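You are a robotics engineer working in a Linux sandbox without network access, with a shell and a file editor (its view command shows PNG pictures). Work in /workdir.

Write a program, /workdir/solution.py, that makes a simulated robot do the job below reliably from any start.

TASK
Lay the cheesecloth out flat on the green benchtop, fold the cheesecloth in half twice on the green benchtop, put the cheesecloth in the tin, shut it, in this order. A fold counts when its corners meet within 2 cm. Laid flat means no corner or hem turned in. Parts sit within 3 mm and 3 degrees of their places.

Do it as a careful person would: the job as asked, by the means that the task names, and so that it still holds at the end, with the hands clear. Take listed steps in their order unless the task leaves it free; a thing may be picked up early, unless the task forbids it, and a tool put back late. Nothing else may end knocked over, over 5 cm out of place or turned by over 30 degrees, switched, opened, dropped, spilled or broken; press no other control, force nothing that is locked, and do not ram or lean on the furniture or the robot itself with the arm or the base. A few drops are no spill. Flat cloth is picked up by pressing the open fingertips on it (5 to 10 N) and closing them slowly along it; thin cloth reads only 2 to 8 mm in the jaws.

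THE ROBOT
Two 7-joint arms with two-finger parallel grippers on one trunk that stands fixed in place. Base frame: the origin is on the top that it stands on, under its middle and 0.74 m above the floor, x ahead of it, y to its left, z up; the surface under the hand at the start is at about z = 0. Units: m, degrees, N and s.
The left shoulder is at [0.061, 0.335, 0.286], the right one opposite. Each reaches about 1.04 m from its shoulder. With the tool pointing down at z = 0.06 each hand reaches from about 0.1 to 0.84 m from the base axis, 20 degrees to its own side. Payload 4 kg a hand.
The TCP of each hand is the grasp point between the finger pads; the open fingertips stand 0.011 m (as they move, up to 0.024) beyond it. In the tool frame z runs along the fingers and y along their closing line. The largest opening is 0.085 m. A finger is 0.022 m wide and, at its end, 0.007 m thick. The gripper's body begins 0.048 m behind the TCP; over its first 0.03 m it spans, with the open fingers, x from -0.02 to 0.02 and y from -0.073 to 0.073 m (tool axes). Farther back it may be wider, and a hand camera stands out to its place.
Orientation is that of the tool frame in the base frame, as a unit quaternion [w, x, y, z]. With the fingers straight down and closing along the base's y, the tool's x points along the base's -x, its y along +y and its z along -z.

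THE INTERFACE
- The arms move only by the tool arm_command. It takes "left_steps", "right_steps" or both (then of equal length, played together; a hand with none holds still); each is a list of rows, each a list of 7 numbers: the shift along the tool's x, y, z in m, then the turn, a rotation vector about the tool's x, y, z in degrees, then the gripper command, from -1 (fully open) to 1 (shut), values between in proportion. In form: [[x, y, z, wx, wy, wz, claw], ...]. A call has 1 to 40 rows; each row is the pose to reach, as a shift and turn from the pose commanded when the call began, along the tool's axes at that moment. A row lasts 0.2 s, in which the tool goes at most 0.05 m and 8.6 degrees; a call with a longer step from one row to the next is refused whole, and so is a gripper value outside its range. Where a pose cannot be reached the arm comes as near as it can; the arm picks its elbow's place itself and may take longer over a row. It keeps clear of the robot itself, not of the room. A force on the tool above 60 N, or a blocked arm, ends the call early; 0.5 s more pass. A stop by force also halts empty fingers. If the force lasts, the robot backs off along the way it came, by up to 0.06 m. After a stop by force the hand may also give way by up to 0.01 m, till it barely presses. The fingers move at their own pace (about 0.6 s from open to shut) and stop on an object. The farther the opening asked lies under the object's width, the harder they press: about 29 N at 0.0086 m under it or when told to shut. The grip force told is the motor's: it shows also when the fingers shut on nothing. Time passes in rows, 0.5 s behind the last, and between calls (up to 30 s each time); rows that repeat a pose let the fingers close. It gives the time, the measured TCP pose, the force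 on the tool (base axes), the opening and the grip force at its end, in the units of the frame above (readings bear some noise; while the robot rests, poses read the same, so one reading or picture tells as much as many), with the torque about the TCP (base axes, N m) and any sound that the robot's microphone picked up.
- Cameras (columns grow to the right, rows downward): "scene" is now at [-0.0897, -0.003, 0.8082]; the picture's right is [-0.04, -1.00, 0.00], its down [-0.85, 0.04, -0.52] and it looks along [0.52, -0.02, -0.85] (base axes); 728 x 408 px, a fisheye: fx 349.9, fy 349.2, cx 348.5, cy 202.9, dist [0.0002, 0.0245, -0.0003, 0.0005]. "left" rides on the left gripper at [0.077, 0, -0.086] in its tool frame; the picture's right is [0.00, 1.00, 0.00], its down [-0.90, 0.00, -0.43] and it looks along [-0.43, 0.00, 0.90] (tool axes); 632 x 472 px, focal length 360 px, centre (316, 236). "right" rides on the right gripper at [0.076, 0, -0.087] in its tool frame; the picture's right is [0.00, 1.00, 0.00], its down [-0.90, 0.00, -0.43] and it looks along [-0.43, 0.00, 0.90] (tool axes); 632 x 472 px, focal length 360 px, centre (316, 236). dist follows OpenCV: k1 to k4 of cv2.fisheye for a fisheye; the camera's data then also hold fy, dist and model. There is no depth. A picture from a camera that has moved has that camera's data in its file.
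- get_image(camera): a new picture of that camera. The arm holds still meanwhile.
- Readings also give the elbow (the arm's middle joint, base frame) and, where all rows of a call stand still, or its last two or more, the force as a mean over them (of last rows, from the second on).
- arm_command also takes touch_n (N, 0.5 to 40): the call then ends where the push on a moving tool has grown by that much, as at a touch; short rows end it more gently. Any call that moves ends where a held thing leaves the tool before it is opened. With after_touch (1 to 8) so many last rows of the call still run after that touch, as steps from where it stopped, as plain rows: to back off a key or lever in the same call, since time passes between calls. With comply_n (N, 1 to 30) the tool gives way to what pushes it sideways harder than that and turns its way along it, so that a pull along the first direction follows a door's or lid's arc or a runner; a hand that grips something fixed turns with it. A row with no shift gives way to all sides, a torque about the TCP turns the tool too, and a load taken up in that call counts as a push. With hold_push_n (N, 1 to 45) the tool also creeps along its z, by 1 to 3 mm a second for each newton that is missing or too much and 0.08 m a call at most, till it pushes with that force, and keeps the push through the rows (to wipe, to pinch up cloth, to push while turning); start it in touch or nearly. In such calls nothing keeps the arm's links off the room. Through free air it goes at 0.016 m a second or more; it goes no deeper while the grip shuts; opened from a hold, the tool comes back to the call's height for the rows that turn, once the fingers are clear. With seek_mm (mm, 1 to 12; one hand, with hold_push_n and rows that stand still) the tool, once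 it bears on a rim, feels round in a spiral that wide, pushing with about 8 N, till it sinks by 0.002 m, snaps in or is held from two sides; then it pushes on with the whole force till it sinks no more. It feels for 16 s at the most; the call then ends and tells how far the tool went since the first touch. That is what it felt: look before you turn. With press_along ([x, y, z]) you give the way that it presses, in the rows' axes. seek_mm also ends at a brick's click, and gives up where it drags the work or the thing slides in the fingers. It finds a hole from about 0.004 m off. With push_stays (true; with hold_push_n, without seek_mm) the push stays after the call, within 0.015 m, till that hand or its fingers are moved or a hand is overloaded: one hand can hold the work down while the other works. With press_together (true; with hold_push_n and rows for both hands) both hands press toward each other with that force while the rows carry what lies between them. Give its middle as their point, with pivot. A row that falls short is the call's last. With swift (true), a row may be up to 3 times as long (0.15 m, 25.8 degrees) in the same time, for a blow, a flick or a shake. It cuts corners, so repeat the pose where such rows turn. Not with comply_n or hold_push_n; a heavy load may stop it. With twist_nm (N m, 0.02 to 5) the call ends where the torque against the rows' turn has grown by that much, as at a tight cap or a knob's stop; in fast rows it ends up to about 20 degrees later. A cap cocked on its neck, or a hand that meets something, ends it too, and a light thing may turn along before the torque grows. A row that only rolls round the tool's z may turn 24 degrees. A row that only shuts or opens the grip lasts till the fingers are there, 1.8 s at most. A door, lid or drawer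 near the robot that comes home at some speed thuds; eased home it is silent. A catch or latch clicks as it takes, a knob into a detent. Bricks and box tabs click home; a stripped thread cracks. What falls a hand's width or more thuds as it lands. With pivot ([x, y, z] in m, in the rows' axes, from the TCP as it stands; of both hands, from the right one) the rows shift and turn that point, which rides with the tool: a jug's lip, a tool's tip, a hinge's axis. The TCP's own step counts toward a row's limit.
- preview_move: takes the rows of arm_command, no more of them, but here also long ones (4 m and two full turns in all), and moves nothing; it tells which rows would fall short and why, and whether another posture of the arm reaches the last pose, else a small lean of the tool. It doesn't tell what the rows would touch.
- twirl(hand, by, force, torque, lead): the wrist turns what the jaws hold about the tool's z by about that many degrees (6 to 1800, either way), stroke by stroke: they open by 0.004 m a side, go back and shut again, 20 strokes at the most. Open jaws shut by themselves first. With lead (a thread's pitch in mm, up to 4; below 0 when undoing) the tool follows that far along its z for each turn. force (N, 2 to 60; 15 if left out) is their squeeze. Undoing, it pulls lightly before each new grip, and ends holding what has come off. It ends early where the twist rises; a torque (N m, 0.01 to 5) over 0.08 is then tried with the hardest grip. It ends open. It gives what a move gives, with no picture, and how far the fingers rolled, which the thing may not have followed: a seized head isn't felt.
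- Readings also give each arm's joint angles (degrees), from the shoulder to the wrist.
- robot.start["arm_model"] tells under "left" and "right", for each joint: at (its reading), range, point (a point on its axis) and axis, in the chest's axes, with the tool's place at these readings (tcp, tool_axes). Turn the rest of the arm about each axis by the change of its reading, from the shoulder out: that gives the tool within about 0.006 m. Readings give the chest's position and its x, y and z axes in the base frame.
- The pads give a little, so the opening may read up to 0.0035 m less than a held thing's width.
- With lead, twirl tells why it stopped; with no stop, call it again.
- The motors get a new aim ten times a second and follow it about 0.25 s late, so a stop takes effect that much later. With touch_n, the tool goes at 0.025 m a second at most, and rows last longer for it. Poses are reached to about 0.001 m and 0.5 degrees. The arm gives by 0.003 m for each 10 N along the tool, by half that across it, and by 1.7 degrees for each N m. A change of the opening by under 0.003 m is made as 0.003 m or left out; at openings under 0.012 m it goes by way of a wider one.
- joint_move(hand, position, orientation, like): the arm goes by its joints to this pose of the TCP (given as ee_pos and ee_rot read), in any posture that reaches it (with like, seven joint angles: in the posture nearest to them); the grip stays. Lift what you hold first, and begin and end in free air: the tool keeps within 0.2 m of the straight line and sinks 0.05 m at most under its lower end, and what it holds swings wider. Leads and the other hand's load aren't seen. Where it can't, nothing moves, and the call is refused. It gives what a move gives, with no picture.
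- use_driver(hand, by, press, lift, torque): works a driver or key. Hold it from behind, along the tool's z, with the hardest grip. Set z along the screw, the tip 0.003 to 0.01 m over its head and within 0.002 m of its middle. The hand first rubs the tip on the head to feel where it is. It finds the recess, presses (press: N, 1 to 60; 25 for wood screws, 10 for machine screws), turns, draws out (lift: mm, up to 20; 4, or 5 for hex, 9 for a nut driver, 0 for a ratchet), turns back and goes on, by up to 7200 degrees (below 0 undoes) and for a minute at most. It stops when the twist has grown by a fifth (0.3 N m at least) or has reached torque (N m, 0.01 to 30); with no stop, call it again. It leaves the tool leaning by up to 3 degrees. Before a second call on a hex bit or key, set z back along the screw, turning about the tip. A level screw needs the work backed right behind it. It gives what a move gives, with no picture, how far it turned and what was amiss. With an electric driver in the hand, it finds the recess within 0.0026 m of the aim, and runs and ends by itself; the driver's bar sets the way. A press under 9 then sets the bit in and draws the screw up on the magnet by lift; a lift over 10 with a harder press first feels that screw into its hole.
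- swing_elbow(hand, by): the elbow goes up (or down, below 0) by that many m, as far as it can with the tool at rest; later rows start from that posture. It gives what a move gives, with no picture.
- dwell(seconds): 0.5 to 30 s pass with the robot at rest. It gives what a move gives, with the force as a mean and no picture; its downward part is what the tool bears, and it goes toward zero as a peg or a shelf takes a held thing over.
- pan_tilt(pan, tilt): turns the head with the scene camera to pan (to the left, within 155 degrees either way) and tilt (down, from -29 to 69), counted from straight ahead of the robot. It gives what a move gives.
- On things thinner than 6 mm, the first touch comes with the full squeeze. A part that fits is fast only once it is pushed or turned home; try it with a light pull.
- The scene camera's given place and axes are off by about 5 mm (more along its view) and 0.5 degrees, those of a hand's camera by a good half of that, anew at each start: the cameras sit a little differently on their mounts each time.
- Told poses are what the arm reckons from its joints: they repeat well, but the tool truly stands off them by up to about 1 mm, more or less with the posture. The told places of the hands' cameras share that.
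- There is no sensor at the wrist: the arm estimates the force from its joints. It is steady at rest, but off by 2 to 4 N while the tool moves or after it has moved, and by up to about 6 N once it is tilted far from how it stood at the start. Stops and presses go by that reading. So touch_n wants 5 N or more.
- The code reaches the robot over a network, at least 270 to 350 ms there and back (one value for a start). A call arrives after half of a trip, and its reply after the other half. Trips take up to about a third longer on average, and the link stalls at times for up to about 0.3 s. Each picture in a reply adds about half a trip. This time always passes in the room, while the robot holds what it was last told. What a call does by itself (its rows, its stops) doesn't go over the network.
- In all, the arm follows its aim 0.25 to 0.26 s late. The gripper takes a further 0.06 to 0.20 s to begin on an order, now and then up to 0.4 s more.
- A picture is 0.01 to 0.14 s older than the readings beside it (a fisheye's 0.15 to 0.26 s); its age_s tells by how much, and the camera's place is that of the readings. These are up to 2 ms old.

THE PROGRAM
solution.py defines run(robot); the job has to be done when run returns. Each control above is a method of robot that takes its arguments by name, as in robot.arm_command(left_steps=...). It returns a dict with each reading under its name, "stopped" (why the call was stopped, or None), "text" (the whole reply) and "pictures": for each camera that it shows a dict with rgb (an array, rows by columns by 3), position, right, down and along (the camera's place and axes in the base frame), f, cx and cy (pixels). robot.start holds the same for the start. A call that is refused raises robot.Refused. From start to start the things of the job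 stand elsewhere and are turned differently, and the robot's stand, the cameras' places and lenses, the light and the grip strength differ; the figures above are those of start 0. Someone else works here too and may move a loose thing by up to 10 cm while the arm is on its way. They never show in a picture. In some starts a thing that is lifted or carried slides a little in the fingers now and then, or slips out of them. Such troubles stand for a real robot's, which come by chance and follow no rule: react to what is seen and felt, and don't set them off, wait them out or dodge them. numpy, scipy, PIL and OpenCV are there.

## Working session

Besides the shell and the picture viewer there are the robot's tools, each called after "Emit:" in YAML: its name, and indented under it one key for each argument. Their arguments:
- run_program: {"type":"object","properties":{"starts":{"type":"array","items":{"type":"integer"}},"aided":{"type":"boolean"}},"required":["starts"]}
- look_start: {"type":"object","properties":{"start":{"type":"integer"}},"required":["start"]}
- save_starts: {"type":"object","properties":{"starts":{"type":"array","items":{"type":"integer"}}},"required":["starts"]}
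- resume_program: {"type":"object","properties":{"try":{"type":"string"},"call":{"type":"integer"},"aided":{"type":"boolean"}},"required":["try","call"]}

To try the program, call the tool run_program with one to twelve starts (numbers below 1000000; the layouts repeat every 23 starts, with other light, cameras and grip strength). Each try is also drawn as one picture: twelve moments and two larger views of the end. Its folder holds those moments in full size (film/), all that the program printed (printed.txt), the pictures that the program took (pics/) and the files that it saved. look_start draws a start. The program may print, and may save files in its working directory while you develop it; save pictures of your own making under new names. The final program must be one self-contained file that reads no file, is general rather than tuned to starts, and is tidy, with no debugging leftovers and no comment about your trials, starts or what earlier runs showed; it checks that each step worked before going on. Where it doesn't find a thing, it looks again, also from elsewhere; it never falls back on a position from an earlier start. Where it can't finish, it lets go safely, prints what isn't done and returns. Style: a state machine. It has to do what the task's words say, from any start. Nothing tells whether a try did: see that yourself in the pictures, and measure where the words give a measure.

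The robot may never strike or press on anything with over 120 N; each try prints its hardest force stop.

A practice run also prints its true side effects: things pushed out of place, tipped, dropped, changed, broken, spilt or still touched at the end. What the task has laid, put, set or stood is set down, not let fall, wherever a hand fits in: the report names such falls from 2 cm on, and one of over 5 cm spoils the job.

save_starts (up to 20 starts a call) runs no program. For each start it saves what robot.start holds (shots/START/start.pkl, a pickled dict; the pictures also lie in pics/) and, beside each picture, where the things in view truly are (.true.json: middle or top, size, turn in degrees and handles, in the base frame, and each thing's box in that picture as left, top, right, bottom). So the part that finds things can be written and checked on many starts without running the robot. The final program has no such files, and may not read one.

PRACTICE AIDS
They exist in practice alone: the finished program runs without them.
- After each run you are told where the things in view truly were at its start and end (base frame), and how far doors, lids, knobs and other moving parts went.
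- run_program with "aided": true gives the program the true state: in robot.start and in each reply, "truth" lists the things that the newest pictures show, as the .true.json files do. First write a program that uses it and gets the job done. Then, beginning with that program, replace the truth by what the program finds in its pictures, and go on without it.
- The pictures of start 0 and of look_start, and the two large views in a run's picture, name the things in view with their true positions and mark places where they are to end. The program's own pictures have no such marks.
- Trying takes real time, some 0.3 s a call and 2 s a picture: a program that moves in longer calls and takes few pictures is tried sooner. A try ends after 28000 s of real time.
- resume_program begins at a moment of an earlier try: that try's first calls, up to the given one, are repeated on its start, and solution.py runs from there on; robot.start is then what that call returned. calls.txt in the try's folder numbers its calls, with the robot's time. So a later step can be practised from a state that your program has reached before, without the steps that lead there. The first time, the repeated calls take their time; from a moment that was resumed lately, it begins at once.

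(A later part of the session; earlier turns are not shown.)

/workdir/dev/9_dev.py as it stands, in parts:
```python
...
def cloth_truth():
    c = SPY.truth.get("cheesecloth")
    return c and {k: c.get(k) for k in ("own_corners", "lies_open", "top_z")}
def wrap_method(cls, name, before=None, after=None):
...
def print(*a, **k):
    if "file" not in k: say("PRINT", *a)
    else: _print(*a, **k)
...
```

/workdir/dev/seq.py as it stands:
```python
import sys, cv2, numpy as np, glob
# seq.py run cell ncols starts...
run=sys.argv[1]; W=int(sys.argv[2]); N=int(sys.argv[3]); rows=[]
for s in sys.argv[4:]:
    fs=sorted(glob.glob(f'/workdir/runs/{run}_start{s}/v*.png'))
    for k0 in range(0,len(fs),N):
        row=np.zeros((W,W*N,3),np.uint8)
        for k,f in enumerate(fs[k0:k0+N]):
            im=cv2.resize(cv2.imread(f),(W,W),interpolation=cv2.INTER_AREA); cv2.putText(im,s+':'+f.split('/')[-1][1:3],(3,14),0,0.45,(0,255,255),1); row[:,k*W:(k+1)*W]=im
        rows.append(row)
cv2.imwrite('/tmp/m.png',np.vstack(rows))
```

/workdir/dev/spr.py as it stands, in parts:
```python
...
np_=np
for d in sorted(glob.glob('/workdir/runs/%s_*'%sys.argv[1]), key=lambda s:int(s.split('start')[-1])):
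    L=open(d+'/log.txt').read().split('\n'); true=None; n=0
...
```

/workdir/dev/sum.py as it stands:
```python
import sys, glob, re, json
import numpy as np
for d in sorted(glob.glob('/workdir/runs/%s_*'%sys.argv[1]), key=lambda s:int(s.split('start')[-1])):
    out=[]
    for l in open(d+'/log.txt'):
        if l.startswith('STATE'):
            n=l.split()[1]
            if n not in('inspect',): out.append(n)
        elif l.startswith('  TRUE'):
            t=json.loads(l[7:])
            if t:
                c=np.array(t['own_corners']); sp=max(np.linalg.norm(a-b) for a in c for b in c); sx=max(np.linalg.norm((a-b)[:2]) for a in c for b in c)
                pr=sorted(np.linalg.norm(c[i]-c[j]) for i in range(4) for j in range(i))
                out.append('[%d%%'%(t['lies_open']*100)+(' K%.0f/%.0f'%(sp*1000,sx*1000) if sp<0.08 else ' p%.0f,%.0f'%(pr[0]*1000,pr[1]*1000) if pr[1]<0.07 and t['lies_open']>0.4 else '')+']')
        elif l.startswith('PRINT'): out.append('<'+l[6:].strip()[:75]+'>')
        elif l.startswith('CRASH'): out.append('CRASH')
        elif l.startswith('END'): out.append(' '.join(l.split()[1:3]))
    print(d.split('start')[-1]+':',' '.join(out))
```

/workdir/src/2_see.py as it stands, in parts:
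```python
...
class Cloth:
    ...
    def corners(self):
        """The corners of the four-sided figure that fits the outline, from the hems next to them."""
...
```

```bash
cd /workdir; python3 dev/sum.py 042; grep -h CRASH -A12 runs/042_*/log.txt | head -30
```

```text
0: survey make_room [25%] spread [97%] fold_once [51% p14,17] fold_again [26% K17/16] spread <spread: a move was stopped: stopped in row 16 (left hand): the arm was bloc> [20%] spread <spread: the load slipped out of the fingers> [17%] spread [30%] spread [77%] spread [94%] iron [95%] iron [95%] spread [95%] iron [95%] iron [95%] fold_once [49% p14,50] fold_again [26% K42/32] spread <spread: the load slipped out of the fingers> [17%] spread [56%] <Stopped, as 'spread' was tried too often. Not done: lay the cloth flat, fol> t=685.0 real=1210
1: survey make_room <make_room: the knob is not between the fingers> survey make_room [27%] spread [86%] spread [99%] fold_once [51% p6,11] fold_again [26% K10/9] stow check_tin [26% K15/13] bring_lid bring_lid shut check_lid finish <Done: the cloth is folded twice and lies in the shut tin.> t=382.8 real=605
2: survey make_room [28%] spread [32%] spread [49%] spread [82%] spread [92%] spread [100%] fold_once [51% p22,25] fold_again [26% K39/33] stow check_tin [23% K51/51] bring_lid shut check_lid finish <Done: the cloth is folded twice and lies in the shut tin.> t=458.8 real=750
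3: survey make_room [26%] spread [68%] spread [98%] fold_once [51% p11,35] fold_again [26% K28/27] spread <spread: a move was stopped: stopped in row 21 (left hand): the arm was bloc> [23%] spread [37%] spread [59%] spread [83%] spread [91%] spread [97%] iron [97%] fold_once [50% p15,25] fold_again [26% K25/24] spread <spread: the load slipped out of the fingers> [23%] <Stopped, as 'spread' was tried too often. Not done: lay the cloth flat, fol> t=627.7 real=1264
4: survey make_room [28%] spread [72%] spread [97%] fold_once [50% p17,27] fold_again [27% K25/24] spread <spread: the load slipped out of the fingers> [23%] spread <spread: the load slipped out of the fingers> [16%] spread [33%] spread [81%] spread [95%] fold_once [50% p11,23] spread [93%] fold_once [50% p1,6] fold_again [26% K13/11] stow check_tin [26% K14/7] bring_lid shut <shut: the lid is not where it was> survey bring_lid shut <shut: the lid is not where it was> survey bring_lid shut <shut: the lid is not where it was> survey bring_lid shut <shut: the lid is not where it was> survey bring_lid shut <shut: the lid is not where it was> survey bring_lid shut <shut: the lid is not where it was> <Stopped, as 'survey' was tried too often. Not done: shut the tin.> t=764.9 real=1321
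5: survey make_room [27%] spread [46%] spread [77%] spread [78%] spread [82%] spread [81%] spread [82%] spread [83%] spread [25%] spread [85%] <Stopped, as 'spread' was tried too often. Not done: lay the cloth flat, fol> t=439.3 real=796
6: survey make_room [28%] spread [84%] spread [98%] fold_once [50% p31,55] fold_again [25% K60/60] stow check_tin [25%] bring_lid bring_lid shut check_lid finish <Done: the cloth is folded twice and lies in the shut tin.> t=325.4 real=550
7: survey make_room [27%] spread [33%] spread [92%] spread <spread: the fingers closed on nothing> [95%] spread [95%] fold_once [51% p12,17] fold_again [25% K27/14] spread [20%] spread [33%] spread [33%] spread [33%] spread [85%] <Stopped, as 'spread' was tried too often. Not done: lay the cloth flat, fol> t=484.3 real=941
8: survey make_room [28%] spread [82%] spread [82%] spread [82%] spread [84%] spread [99%] fold_once [51% p17,23] fold_again [26% K15/14] stow check_tin [27% K18/14] bring_lid shut check_lid finish <Done: the cloth is folded twice and lies in the shut tin.> t=426.7 real=775
9: survey make_room [24%] spread [85%] spread <spread: the load slipped out of the fingers> [41%] spread [69%] spread [95%] fold_once [50% p15,37] fold_again [26% K45/44] stow check_tin [18% K65/64] bring_lid bring_lid shut check_lid finish <Done: the cloth is folded twice and lies in the shut tin.> t=399.1 real=726
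10: survey make_room <make_room: the load slipped out of the fingers> survey make_room <make_room: the knob is not between the fingers> survey make_room [26%] spread [78%] spread [91%] spread [94%] fold_once [47% p29,31] fold_again [24% K41/33] spread [27%] spread [28%] spread [33%] spread [92%] spread [91%] spread [92%] <Stopped, as 'spread' was tried too often. Not done: lay the cloth flat, fol> t=622.2 real=1146
11: survey make_room <make_room: the knob is not between the fingers> survey make_room [24%] spread [79%] spread [97%] fold_once [50% p26,31] fold_again [26% K38/38] spread [71%] spread [97%] fold_once [51% p19,28] fold_again [27% K21/20] stow check_tin [20% K40/40] bring_lid shut <shut: the lid is not where it was> survey bring_lid shut <shut: the lid is not where it was> survey bring_lid shut <shut: the lid is not where it was> survey bring_lid shut check_lid <check_lid: the lid does not sit in the tin> bring_lid check_tin [20% K40/40] bring_lid shut check_lid finish <Done: the cloth is folded twice and lies in the shut tin.> t=618.6 real=997
```

```bash
cd /workdir; python3 dev/seq.py 042 170 11 0 3 4 5; cp /tmp/m.png /tmp/m1.png;  python3 dev/seq.py 042 170 11 7 10 11 1 2; cp /tmp/m.png /tmp/m2.png
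```

```text
(no output)
```

View /tmp/m1.png

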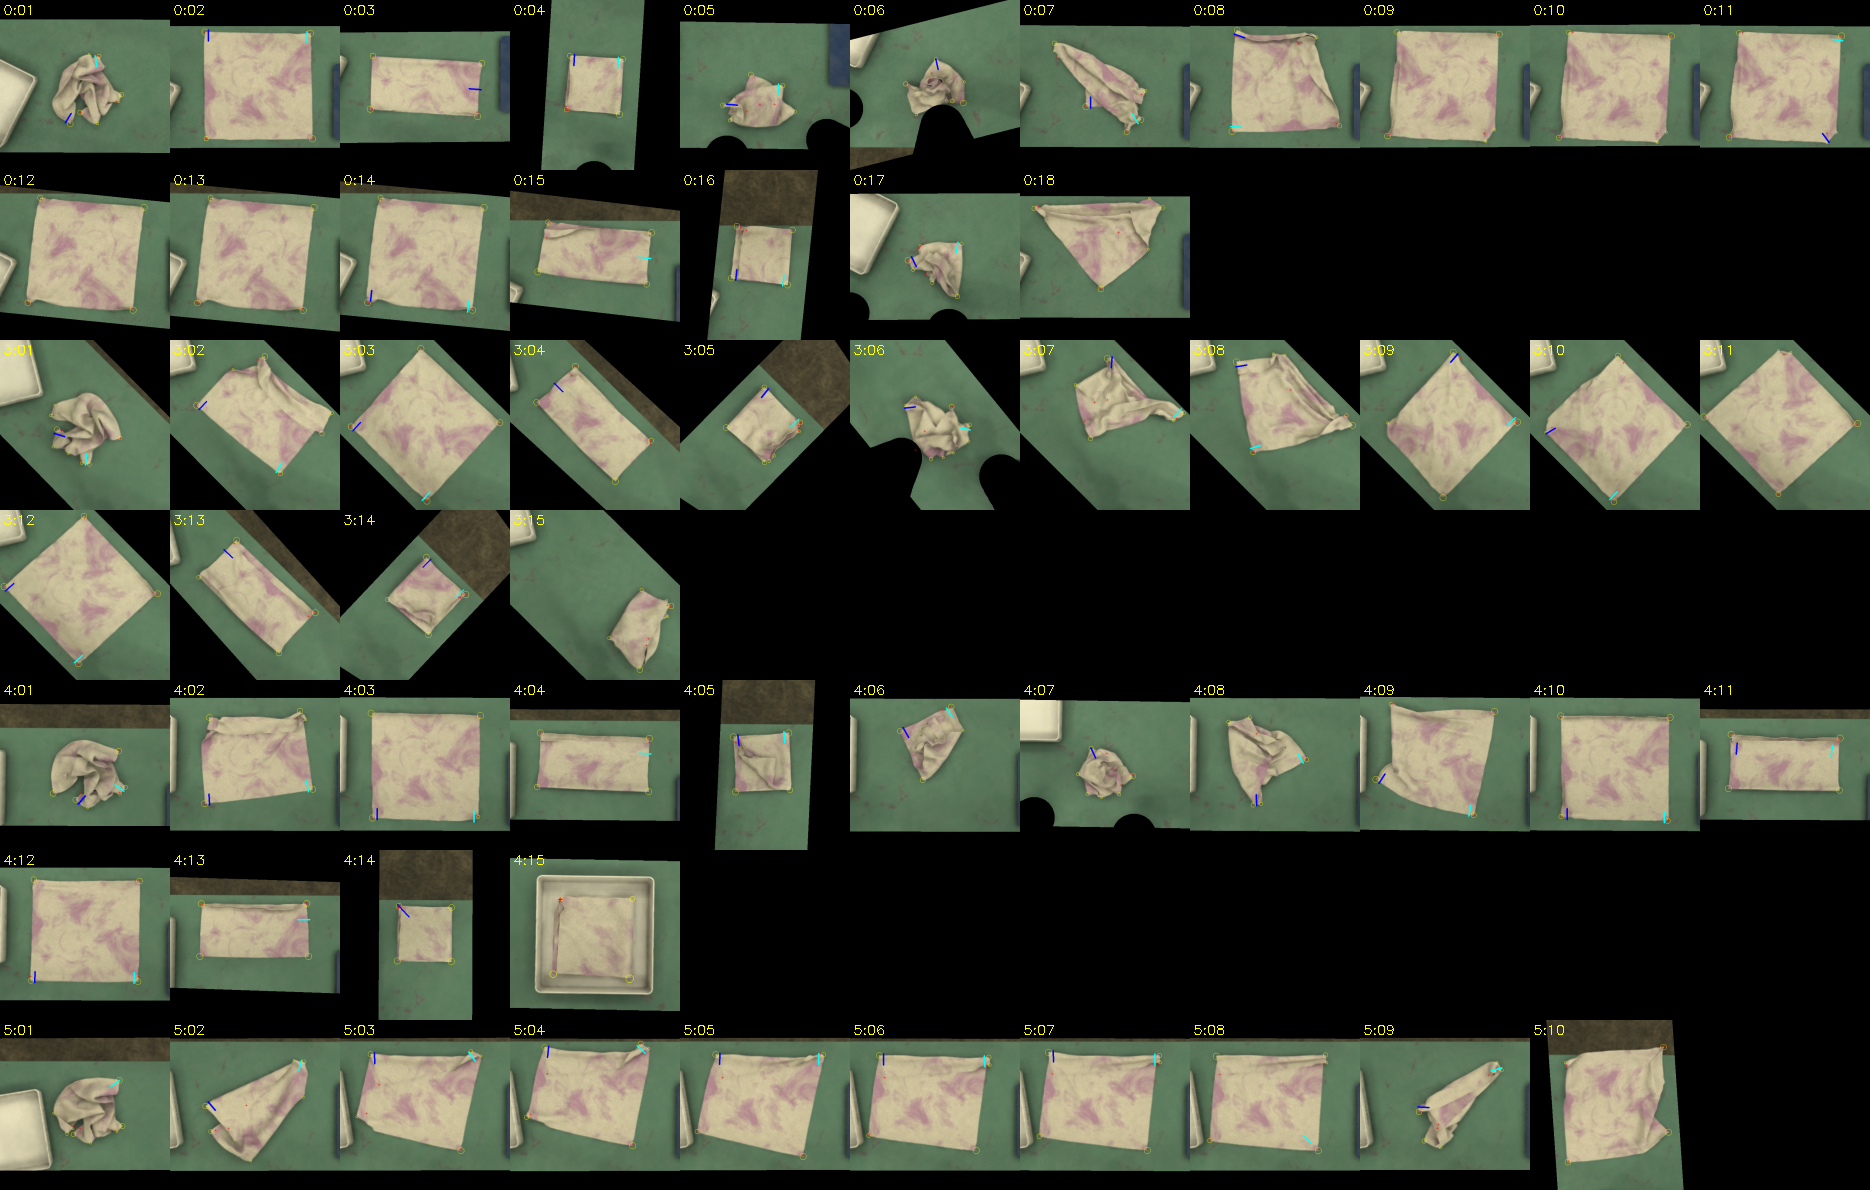

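View /tmp/m2.png

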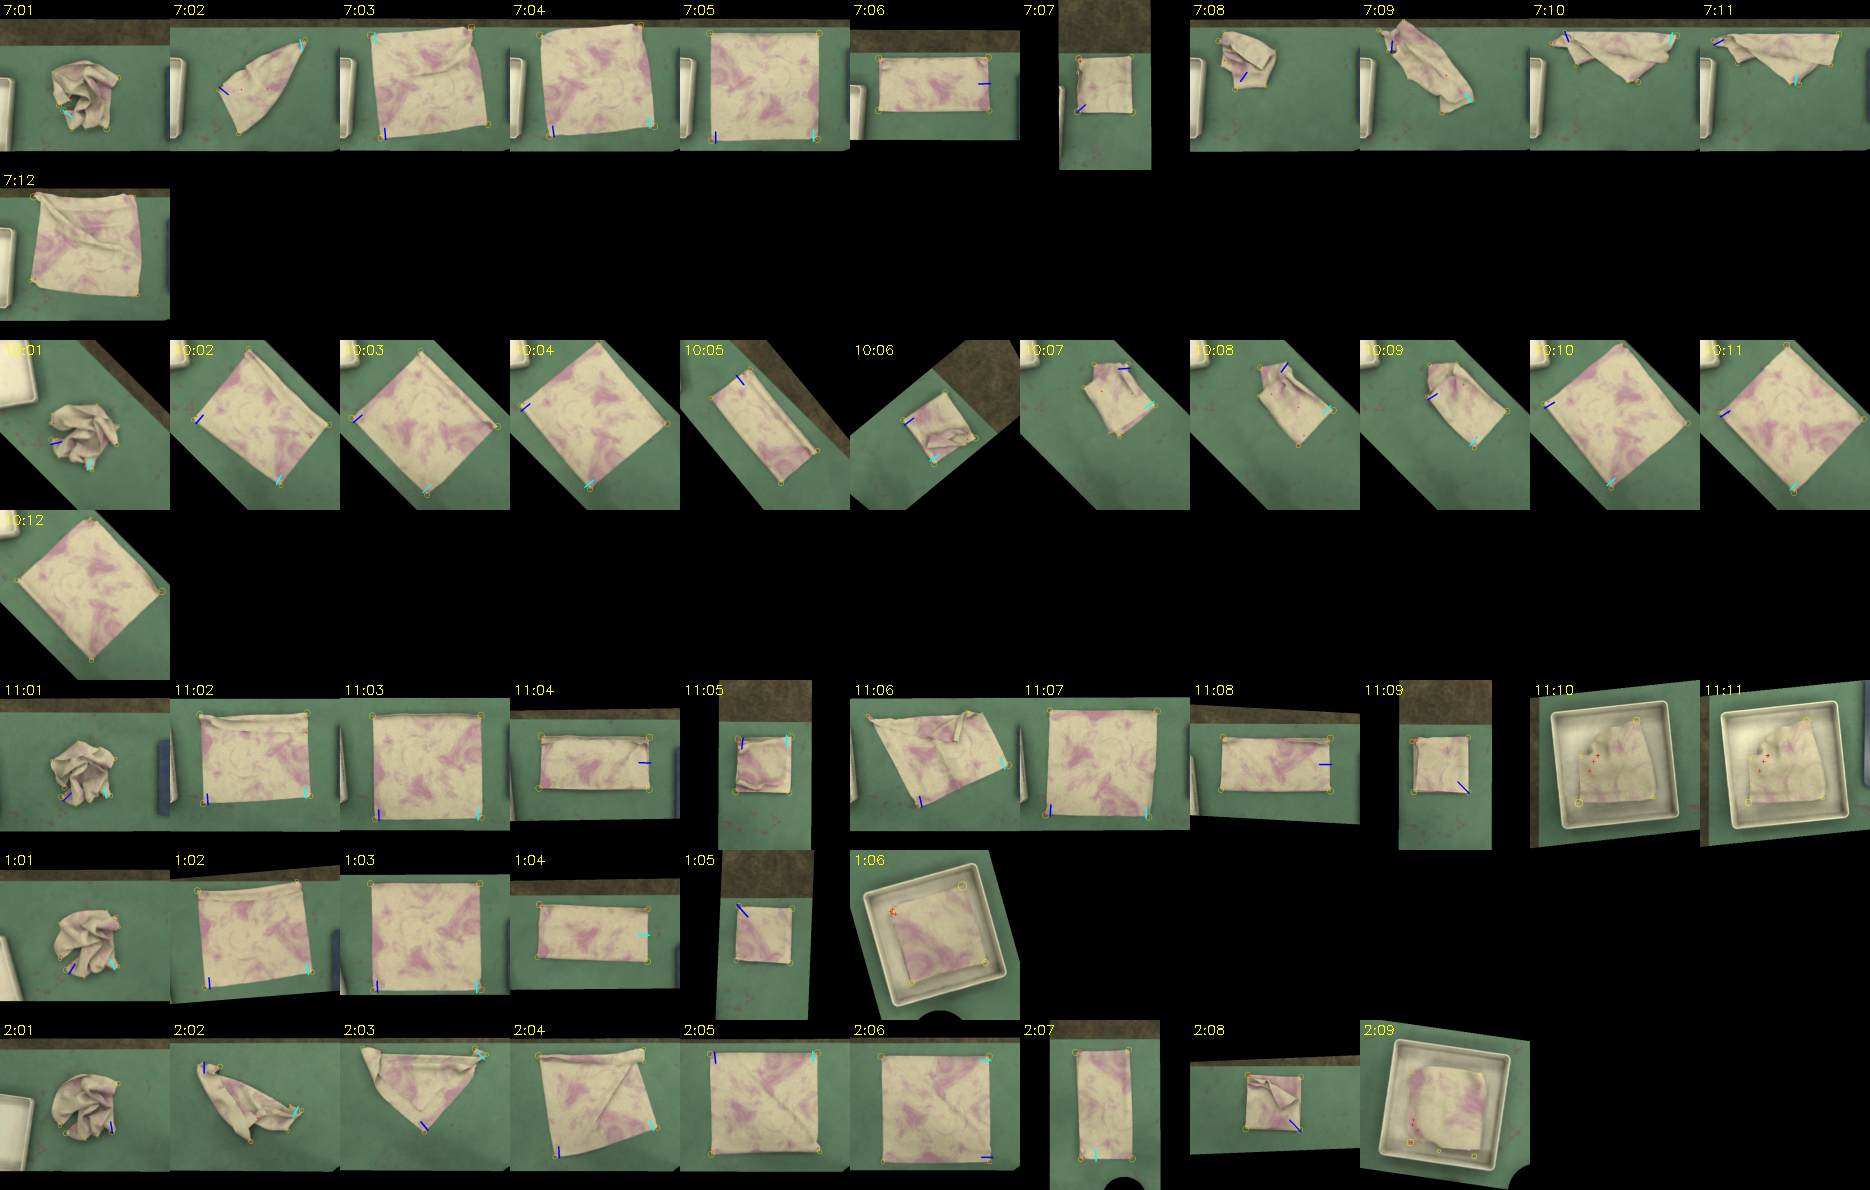

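```bash
cd /workdir; cat > dev/act.py <<'E'
import sys, glob, re, json, numpy as np
# act.py RUN kind : per action results
run, kind = sys.argv[1:3]
for d in sorted(glob.glob('/workdir/runs/%s_*'%run), key=lambda s:int(s.split('start')[-1])):
    L=open(d+'/log.txt').read().split('\n'); true=None; n=0
    for i,l in enumerate(L):
        if l.startswith('  TRUE'): true=json.loads(l[7:]); n+=1
        if l.startswith('STATE '+kind):
            vary=''; held=None; shape=''; msg=''; nxt=None; pin=None
            for m in [L[i-1]]+L[i+1:]:
                if m.startswith('  VARY'): vary=' '.join(str(v) for v in eval(m[m.index('{'):]).values())
                if m.startswith('  PINCH'): pin=eval(m[8:])
                if m.startswith('  SHAPE'): shape=re.sub(r'whole \w+ |corners.*|area \S+ |[\[\],]','',m[8:])
                if m.startswith('PRINT'): msg+=m[6:50]
                if m.startswith('  TRUE') and m is not L[i-1]: nxt=json.loads(m[7:]); break
            if not nxt or not pin: continue
            c0=np.array(true['own_corners']); c=np.array(nxt['own_corners']); s=''
            if kind=='fold_once':
                way=np.array([np.cos(np.radians(pin[0][2])),np.sin(np.radians(pin[0][2]))]); side=np.array([-way[1],way[0]])
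                o=np.argsort(c0[:,:2]@way); lifted=sorted(o[:2],key=lambda k:c0[k,:2]@side); tg=sorted(o[2:],key=lambda k:c0[k,:2]@side)
                for a,b in zip(lifted,tg):
                    e=c[a]-c[b]; mv=c[b]-c0[b]
                    s+=' | top-bot %4.0f %4.0f z %2.0f/%2.0f (z0 %2.0f/%2.0f) botmove %3.0f %3.0f'%(e[:2]@way*1e3,e[:2]@side*1e3,c[a,2]*1e3,c[b,2]*1e3,c0[a,2]*1e3,c0[b,2]*1e3,mv[:2]@way*1e3,mv[:2]@side*1e3)
                s=' dir %4d'%pin[0][2]+s
            if kind in('fold_again','stow'):
                sp=lambda c:max(np.linalg.norm(a-b) for a in c for b in c)*1e3
                way=np.array([np.cos(np.radians(pin[0][2])),np.sin(np.radians(pin[0][2]))]); side=np.array([-way[1],way[0]])
                s=' K%.0f '%sp(c)+str(np.round(np.column_stack([(c-c.mean(0))[:,:2]@way,(c-c.mean(0))[:,:2]@side,c[:,2]])*1e3).astype(int).tolist()).replace(', ',',')
            print(f"{d.split('start')[-1]:>3}:{n+1:02d} {vary:12s}{s}\n{'':14s}{shape} {msg}")
E
python3 dev/act.py 042 fold_once; python3 dev/act.py 042 fold_again
```

```text
  0:03 0.062        dir -180 | top-bot   -3   -3 z 14/ 1 (z0  1/ 1) botmove  -5  -2 | top-bot  -12   -3 z 13/ 1 (z0  5/ 1) botmove  15  -5
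              sides 0.1789 0.3609 0.1765 0.3554 blunt 0.0 0.002 0.002 0.002 wavy 0.0037 creases 59  
  0:15 0            dir   -7 | top-bot  -13    2 z  5/ 4 (z0 17/ 6) botmove   8  -2 | top-bot  -50    5 z 18/21 (z0  1/21) botmove  13  -4
              sides 0.1777 0.3492 0.1698 0.3617 blunt 0.001 0.003 0.005 0.003 wavy 0.0057 creases 1302  
  1:04 0            dir    1 | top-bot   -5   -2 z 16/13 (z0  8/13) botmove   2   2 | top-bot   -6   -9 z  7/ 9 (z0  5/11) botmove  16   1
              sides 0.1784 0.3569 0.1785 0.3623 blunt 0.002 0.002 0.001 0.001 wavy 0.0036 creases 78  
  2:07 0            dir   90 | top-bot  -17   -2 z 19/ 5 (z0 11/10) botmove   4  -1 | top-bot  -12   -5 z 22/ 1 (z0  1/ 1) botmove  -5   3
              sides 0.1724 0.3601 0.1764 0.3576 blunt 0.002 0.001 0.001 0.003 wavy 0.0041 creases 23  
  3:04 0            dir  -42 | top-bot    8    7 z  8/ 6 (z0 14/12) botmove  -4  -1 | top-bot  -30   -8 z 20/ 4 (z0  1/ 4) botmove  10  -1
              sides 0.181 0.3614 0.1754 0.3606 blunt 0.001 0.008 0.004 0.001 wavy 0.0064 creases 52  
  3:13 0.062        dir  -48 | top-bot  -24    4 z 14/ 6 (z0  1/13) botmove  19   2 | top-bot  -13    0 z  8/15 (z0 13/17) botmove  -4   3
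              sides 0.1837 0.3522 0.1777 0.3627 blunt 0.002 0.001 0.003 0.003 wavy 0.0060 creases 143  
  4:04 0            dir    0 | top-bot  -13   -2 z  2/13 (z0 27/14) botmove   8   1 | top-bot  -26   -5 z 17/12 (z0  1/12) botmove  16   1
              sides 0.1805 0.3597 0.1795 0.3611 blunt 0.001 0.003 0.0 0.001 wavy 0.0060 creases 227  
  4:11 0.062        dir    0 | top-bot  -10    4 z 11/12 (z0  1/15) botmove  10  -2 | top-bot  -22    1 z 17/11 (z0  1/16) botmove  17  -3
              sides 0.1881 0.3577 0.181 0.3592 blunt 0.001 0.012 0.002 0.001 wavy 0.0210 creases 99  
  4:13 0.062        dir   -1 | top-bot    1    1 z 10/ 4 (z0  1/ 6) botmove  21   5 | top-bot    0   -1 z 12/11 (z0  1/ 8) botmove  16   2
              sides 0.3622 0.1763 0.3478 0.1753 blunt 0.002 0.004 0.002 0.002 wavy 0.0044 creases 1154  
  6:04 0            dir -179 | top-bot  -29   -4 z 22/11 (z0 16/ 6) botmove   7   5 | top-bot  -52   -9 z 17/ 1 (z0 15/ 1) botmove  24   2
              sides 0.1748 0.3602 0.1719 0.3604 blunt 0.002 0.001 0.0 0.008 wavy 0.0097 creases 775  
  7:06 0            dir    0 | top-bot   -7    9 z  6/ 9 (z0 12/12) botmove   7   3 | top-bot  -14   -7 z  5/11 (z0  2/12) botmove   3   5
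              sides 0.3662 0.1802 0.3584 0.1776 blunt 0.002 0.003 0.002 0.0 wavy 0.0028 creases 421  
  8:07 0            dir  -44 | top-bot  -14    7 z 21/ 4 (z0  1/24) botmove   6 -11 | top-bot  -16    1 z 17/11 (z0  2/10) botmove   5   1
              sides 0.1779 0.359 0.1803 0.3616 blunt 0.001 0.002 0.004 0.001 wavy 0.0041 creases 1618  
  9:06 0            dir    1 | top-bot  -34    9 z 16/ 5 (z0  1/10) botmove  24   2 | top-bot  -14   -6 z 17/15 (z0  3/18) botmove  14   5
              sides 0.3617 0.1788 0.3513 0.1751 blunt 0.001 0.002 0.0 0.001 wavy 0.0054 creases 1451  
 10:05 0            dir  -50 | top-bot  -28   10 z 14/ 5 (z0  1/ 8) botmove  -3  -1 | top-bot  -27    5 z 10/ 2 (z0  1/ 1) botmove  -2  -4
              sides 0.1639 0.3567 0.1642 0.365 blunt 0.002 0.003 0.005 0.003 wavy 0.0041 creases 726  
 11:04 0            dir    1 | top-bot  -27    7 z 27/14 (z0  1/15) botmove   7  -1 | top-bot  -25   -5 z 18/16 (z0  2/17) botmove  14  -4
              sides 0.1752 0.353 0.1732 0.3597 blunt 0.001 0.002 0.001 0.0 wavy 0.0043 creases 657  
 11:08 0            dir   -3 | top-bot  -18    2 z 16/12 (z0 13/12) botmove   6   1 | top-bot  -19    0 z 21/ 1 (z0  5/ 1) botmove   5  -2
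              sides 0.1756 0.3514 0.1759 0.3612 blunt 0.0 0.001 0.002 0.002 wavy 0.0040 creases 994  
  0:04 0 0          K17 [[1,0,10],[-5,3,1],[-2,5,4],[6,-8,8]]
              sides 0.1838 0.1791 0.1822 0.1863 blunt 0.003 0.003 0.003 0.008 wavy 0.0063 creases 0  
  0:16 0.062 0      K42 [[15,-4,20],[5,-6,17],[-16,2,47],[-4,8,34]]
              sides 0.1833 0.1833 0.1819 0.1905 blunt 0.002 0.001 0.007 0.003 wavy 0.0065 creases 1001  
  1:05 0.062 0      K10 [[2,1,5],[-2,3,4],[3,-4,4],[-3,0,11]]
              sides 0.1817 0.1803 0.1817 0.1835 blunt 0.003 0.001 0.003 0.004 wavy 0.0029 creases 0  
  2:08 0 0.2        K39 [[9,4,3],[-23,1,25],[4,-2,26],[10,-3,8]]
              sides 0.1781 0.1777 0.1811 0.1817 blunt 0.003 0.002 0.003 0.003 wavy 0.0020 creases 3036  
  3:05 0 0          K28 [[-5,11,3],[8,-13,4],[-5,-1,26],[2,4,2]]
              sides 0.1794 0.1946 0.1872 0.1614 blunt 0.001 0.02 0.005 0.002 wavy 0.0170 creases 391  
  3:14 0.062 0.2    K25 [[7,12,4],[1,-7,7],[-4,-9,7],[-5,5,6]]
              sides 0.1861 0.1817 0.1887 0.1826 blunt 0.001 0.002 0.002 0.006 wavy 0.0045 creases 1726  
  4:05 0 0.2        K25 [[-3,8,11],[3,5,8],[11,-11,9],[-11,-2,14]]
              sides 0.1833 0.1862 0.1854 0.1843 blunt 0.001 0.004 0.002 0.002 wavy 0.0029 creases 2433  
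  4:14 0.062 0.2    K13 [[-7,-2,8],[4,2,1],[3,3,3],[1,-3,5]]
              sides 0.18 0.1763 0.1828 0.1797 blunt 0.002 0.002 0.002 0.001 wavy 0.0027 creases 12  
  6:05 0.062 0      K60 [[-2,26,14],[-3,28,8],[7,-22,6],[-2,-32,4]]
              sides 0.1787 0.1793 0.1753 0.1809 blunt 0.001 0.003 0.001 0.007 wavy 0.0048 creases 0  
  7:07 0 0          K27 [[-1,1,3],[-2,5,26],[0,3,28],[3,-8,3]]
              sides 0.1878 0.1854 0.1702 0.1809 blunt 0.007 0.001 0.001 0.002 wavy 0.0070 creases 60  
  8:08 0 0          K15 [[4,-1,10],[-9,1,16],[2,-2,8],[3,1,8]]
              sides 0.1833 0.1828 0.1797 0.1844 blunt 0.003 0.002 0.002 0.004 wavy 0.0026 creases 311  
  9:07 0 0.2        K45 [[-25,-10,24],[14,-12,13],[10,-3,11],[0,26,13]]
              sides 0.1858 0.1835 0.1817 0.1794 blunt 0.001 0.002 0.001 0.001 wavy 0.0027 creases 1942  
 10:06 0.062 0.2    K41 [[7,17,1],[-15,5,34],[9,-16,14],[0,-7,11]]
              sides 0.1682 0.1885 0.1684 0.1783 blunt 0.001 0.006 0.003 0.003 wavy 0.0060 creases 1785  
 11:05 0.062 0      K38 [[-4,-7,8],[3,-1,6],[5,-14,16],[-3,22,13]]
              sides 0.1861 0.1765 0.1768 0.1829 blunt 0.004 0.002 0.003 0.002 wavy 0.0078 creases 1383  
 11:09 0.062 0      K21 [[8,6,17],[6,-2,1],[-9,-5,12],[-5,3,18]]
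              sides 0.181 0.1852 0.1826 0.1785 blunt 0.001 0.002 0.003 0.005 wavy 0.0034 creases 107  
```

```bash
cd /workdir; for s in 1 10 11; do echo "== $s"; grep -n -m1 -B9 "knob is not" runs/042_start$s/log.txt | cut -c1-260; grep "BOX lid" runs/042_start$s/log.txt | head -3 | cut -c1-200; done; echo; grep -n -m1 -B8 -A3 "lid is not where" runs/042_start4/log.txt | cut -c1-230;  grep -n -m1 -B8 "lid is not where" runs/042_start11/log.txt | cut -c1-230; grep -n -B16 "does not sit" runs/042_start11/log.txt | cut -c1-230; ls runs/042_start4/pics | tail -30 | head -12
```

```text
== 1
19-  BOX tin left [0.2997, 0.3426] z 0.0490 tilt 0.00 ('err', [-0.3, 0.6], 0.67, 'true', [0.3, 0.342, 0.023], 0)
20-STATE make_room t=49.1 real=51
21-    #18 t=63.7 rows=14   ('l', [0.405, 0.49, 0.244], [-1.0, 0.0, 2.0], 0.0851, [-18, 14, 9]) ('r', [0.38, -0.342, 0.33], [0.0, -2.0, -1.0], 0.0851, [-26, -7, -18])
22-    #19 get_image {'camera': 'right'}
23-  BOX lid right [0.4316, -0.3342] z 0.0110 tilt 0.00 ('err', [1.6, 1.8], 0.01, 'true', [0.43, -0.336, 0.022], 0)
24-    #20 t=66.9 rows=6   ('r', [0.431, -0.334, 0.153], [-0.0, -3.0, -0.0], 0.0752, [-17, 22, -21])
25-    #21 t=68.3 rows=2   ('r', [0.431, -0.335, 0.082], [-0.0, -1.0, -0.0], 0.0752, [-14, 30, -17])
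26-    #22 t=70.8 rows=2 {'touch_n': 14}  ('r', [0.432, -0.334, 0.041], [-0.0, -1.0, 1.0], 0.0752, [-10, 35, -14])
27-    #23 t=72.6 rows=3   ('r', [0.432, -0.334, 0.04], [0.0, -2.0, -0.0], 0.0, [-10, 35, -13])
28:PRINT make_room: the knob is not between the fingers
  BOX lid right [0.4316, -0.3342] z 0.0110 tilt 0.00 ('err', [1.6, 1.8], 0.01, 'true', [0.43, -0.336, 0.022], 0)
  BOX lid right [0.3392, -0.3564] z 0.0110 tilt 0.00 ('err', [0.2, -1.4], -0.45, 'true', [0.339, -0.355, 0.022], 0)
  BOX lid right [0.3447, -0.4526] z 0.0110 tilt 0.00 ('err', [-0.3, -0.6], -0.15, 'true', [0.345, -0.452, 0.022], 0)
== 10
43-  BOX tin left [0.6479, 0.4106] z 0.0490 tilt 0.00 ('err', [-0.1, 1.6], 0.51, 'true', [0.648, 0.409, 0.023], 0)
44-STATE make_room t=94.6 real=141
45-    #37 t=109.3 rows=19   ('l', [0.163, -0.124, 0.334], [1.0, 1.0, -1.0], 0.085, [57, 18, -35]) ('r', [0.404, -0.491, 0.244], [-1.0, 2.0, -1.0], 0.085, [-32, 14, -8])
46-    #38 get_image {'camera': 'left'}
47-  BOX lid left [0.2003, -0.155] z 0.0110 tilt 0.00 ('err', [0.3, -0.0], 0.48, 'true', [0.2, -0.155, 0.022], 0)
48-    #39 t=112.4 rows=6   ('l', [0.201, -0.155, 0.154], [1.0, -0.0, -1.0], 0.0753, [52, 40, -37])
49-    #40 t=113.7 rows=2   ('l', [0.199, -0.155, 0.082], [2.0, 0.0, -2.0], 0.0753, [54, 46, -34])
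50-    #41 t=116.2 rows=1 {'touch_n': 14}  ('l', [0.201, -0.155, 0.04], [3.0, -1.0, -1.0], 0.0753, [55, 50, -31])
51-    #42 t=118.0 rows=3   ('l', [0.2, -0.155, 0.04], [3.0, 0.0, -1.0], 0.0, [55, 49, -31])
52:PRINT make_room: the knob is not between the fingers
  BOX lid left [0.202, -0.1555] z 0.0110 tilt 0.00 ('err', [1.0, 0.5], 0.31, 'true', [0.201, -0.156, 0.022], 0)
  BOX lid left [0.2003, -0.155] z 0.0110 tilt 0.00 ('err', [0.3, -0.0], 0.48, 'true', [0.2, -0.155, 0.022], 0)
  BOX lid left [0.2695, -0.1089] z 0.0110 tilt 0.00 ('err', [0.5, 0.1], -0.17, 'true', [0.269, -0.109, 0.022], 0)
== 11
16-  BOX tin left [0.3916, 0.4253] z 0.0451 tilt 0.00 ('err', [1.6, -0.7], 0.07, 'true', [0.39, 0.426, 0.023], 0)
17-STATE make_room t=35.8 real=40
18-    #15 t=47.5 rows=16   ('l', [0.404, 0.491, 0.244], [-2.0, -2.0, -1.0], 0.0853, [-10, 14, 19]) ('r', [0.32, -0.35, 0.331], [-1.0, -1.0, -0.0], 0.0853, [-40, -4, -20])
19-    #16 get_image {'camera': 'right'}
20-  BOX lid right [0.3138, -0.2874] z 0.0110 tilt 0.00 ('err', [-0.2, 1.6], 0.42, 'true', [0.314, -0.289, 0.022], 0)
21-    #17 t=52.6 rows=15   ('r', [0.314, -0.287, 0.152], [0.0, -1.0, -1.0], 0.0752, [-14, 17, -28])
22-    #18 t=53.9 rows=2   ('r', [0.314, -0.288, 0.085], [1.0, 1.0, -1.0], 0.0752, [-10, 26, -24])
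23-    #19 t=56.5 rows=2 {'touch_n': 14}  ('r', [0.315, -0.287, 0.041], [-1.0, 1.0, 2.0], 0.0752, [-5, 33, -18])
24-    #20 t=58.4 rows=3   ('r', [0.315, -0.287, 0.042], [2.0, -1.0, 0.0], 0.0, [-6, 33, -19])
25:PRINT make_room: the knob is not between the fingers
  BOX lid right [0.3138, -0.2874] z 0.0110 tilt 0.00 ('err', [-0.2, 1.6], 0.42, 'true', [0.314, -0.289, 0.022], 0)
  BOX lid right [0.4069, -0.2948] z 0.0110 tilt 0.00 ('err', [-0.1, 0.2], 0.5, 'true', [0.407, -0.295, 0.022], 0)
  BOX lid left [0.4146, -0.3554] z 0.0110 tilt 0.00 ('err', [0.6, -0.4], -0.38, 'true', [0.414, -0.355, 0.022], 0)

333-STATE shut t=613.6 real=1098
334-    #226 get_image {'camera': 'left'}
335-  BOX tin left [0.432, 0.358] z 0.0467 tilt 0.00 ('err', [-1.0, 0.0], 0.18, 'true', [0.433, 0.358, 0.023], 0)
336-    #227 t=621.9 rows=24   ('l', [0.327, -0.357, 0.23], [-2.0, 1.0, -1.0], 0.0849, [63, 61, -23]) ('r', [0.405, -0.49, 0.244], [0.0, 2.0, 1.0], 0.0853, [-16, 13, 11])
337-    #228 get_image {'camera': 'left'}
338-    #229 t=624.8 rows=2   ('l', [0.321, -0.354, 0.229], [-1.0, -1.0, 1.0], 0.0849, [62, 59, -23]) ('r', [0.405, -0.491, 0.244], [-0.0, 1.0, 1.0], 0.0853, [-16, 14, 11])
339-    #230 get_image {'camera': 'left'}
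340-    #231 get_image {'camera': 'left'}
341:PRINT shut: the lid is not where it was
342-STATE survey t=624.8 real=1110
343-    #232 t=635.3 rows=39   ('l', [0.216, 0.674, 0.244], [-2.0, -2.0, -0.0], 0.0849, [-60, 13, 7]) ('r', [0.22, -0.674, 0.243], [-0.0, 3.0, 1.0], 0.0853, [-46, 14, 25])
344-    #233 pan_tilt {'pan': 0, 'tilt': 62}
233-STATE shut t=436.6 real=825
234-    #155 get_image {'camera': 'left'}
235-  BOX tin left [0.3911, 0.4253] z 0.0455 tilt 0.00 ('err', [1.1, -0.7], 0.09, 'true', [0.39, 0.426, 0.023], 0)
236-    #156 t=444.7 rows=24   ('l', [0.413, -0.299, 0.232], [-1.0, -1.0, -1.0], 0.0853, [52, 58, -23]) ('r', [0.404, -0.491, 0.244], [-2.0, 2.0, -2.0], 0.0853, [-18, 14, 8])
237-    #157 get_image {'camera': 'left'}
238-    #158 t=447.2 rows=2   ('l', [0.411, -0.293, 0.232], [0.0, -0.0, -0.0], 0.0853, [52, 56, -23]) ('r', [0.404, -0.491, 0.244], [-2.0, 2.0, -2.0], 0.0853, [-18, 14, 8])
239-    #159 get_image {'camera': 'left'}
240-    #160 get_image {'camera': 'left'}
241:PRINT shut: the lid is not where it was
284-  BOX lid left [0.4146, -0.3554] z 0.0110 tilt 0.00 ('err', [0.6, -0.4], -0.38, 'true', [0.414, -0.355, 0.022], 0)
285-    #189 t=529.6 rows=5   ('l', [0.413, -0.354, 0.15], [-0.0, -1.0, -0.0], 0.0752, [52, 61, -31])
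286-    #190 t=530.9 rows=2   ('l', [0.414, -0.354, 0.085], [-2.0, 2.0, 2.0], 0.0752, [52, 65, -29])
287-    #191 t=533.4 rows=2 {'touch_n': 14}  ('l', [0.414, -0.354, 0.043], [-1.0, 1.0, -1.0], 0.0752, [52, 68, -28])
288-    #192 t=536.0 rows=3   ('l', [0.414, -0.354, 0.042], [-1.0, -2.0, -1.0], 0.0355, [52, 68, -28])
289-    #193 t=544.9 rows=40   ('l', [0.48, 0.344, 0.099], [-1.0, -2.0, -2.0], 0.036, [-52, 43, -54])
290-    #194 t=548.1 rows=11   ('l', [0.391, 0.427, 0.094], [-2.0, -2.0, -1.0], 0.0355, [-74, 42, -59])
291-    #195 t=549.9 rows=5 {'touch_n': 20} stopped in row 4 (left hand): the force on the tool changed by as much ('l', [0.391, 0.428, 0.093], [-2.0, 0.0, -2.0], 0.0355, [-74, 42, -58])
292-    #196 t=551.6 rows=2   ('l', [0.391, 0.428, 0.093], [-1.0, 1.0, -1.0], 0.0745, [-74, 42, -58])
293-    #197 t=553.1 rows=3   ('l', [0.39, 0.427, 0.193], [-0.0, -1.0, -0.0], 0.0745, [-85, 34, -74])
294-STATE check_lid t=553.1 real=936
295-    #198 t=554.4 rows=2   ('l', [0.391, 0.427, 0.193], [0.0, -1.0, -1.0], 0.0745, [-85, 34, -74]) ('r', [0.404, -0.491, 0.244], [1.0, 2.0, 1.0], 0.0853, [-18, 14, 9])
296-    #199 joint_move {'hand': 'left', 'position': [0.335, 0.419, 0.367], 'orientation': [-0.006, 0.993, 0.053, 0.109], 'like': [-21.519, -12.075, 0.0, 107.308, 0.0, 72.735, 15.438]}
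297-    #200 t=560.2 rows=2   ('l', [0.336, 0.419, 0.367], [-2.0, -0.0, -1.0], 0.0853, [-21, -12, 0]) ('r', [0.405, -0.491, 0.245], [0.0, 2.0, 0.0], 0.0853, [-18, 14, 9])
298-    #201 get_image {'camera': 'left'}
299-  BOX lid left [0.3896, 0.4338] z 0.0555 tilt 0.14 ('err', [0.6, 0.8], -0.5, 'true', [0.389, 0.433, 0.067], 0)
300:PRINT check_lid: the lid does not sit in the tin
303_left.json
303_left.png
305_left.json
305_left.png
307_left.json
307_left.png
308_left.json
308_left.png
311_scene.json
311_scene.png
314_left.json
314_left.png
```

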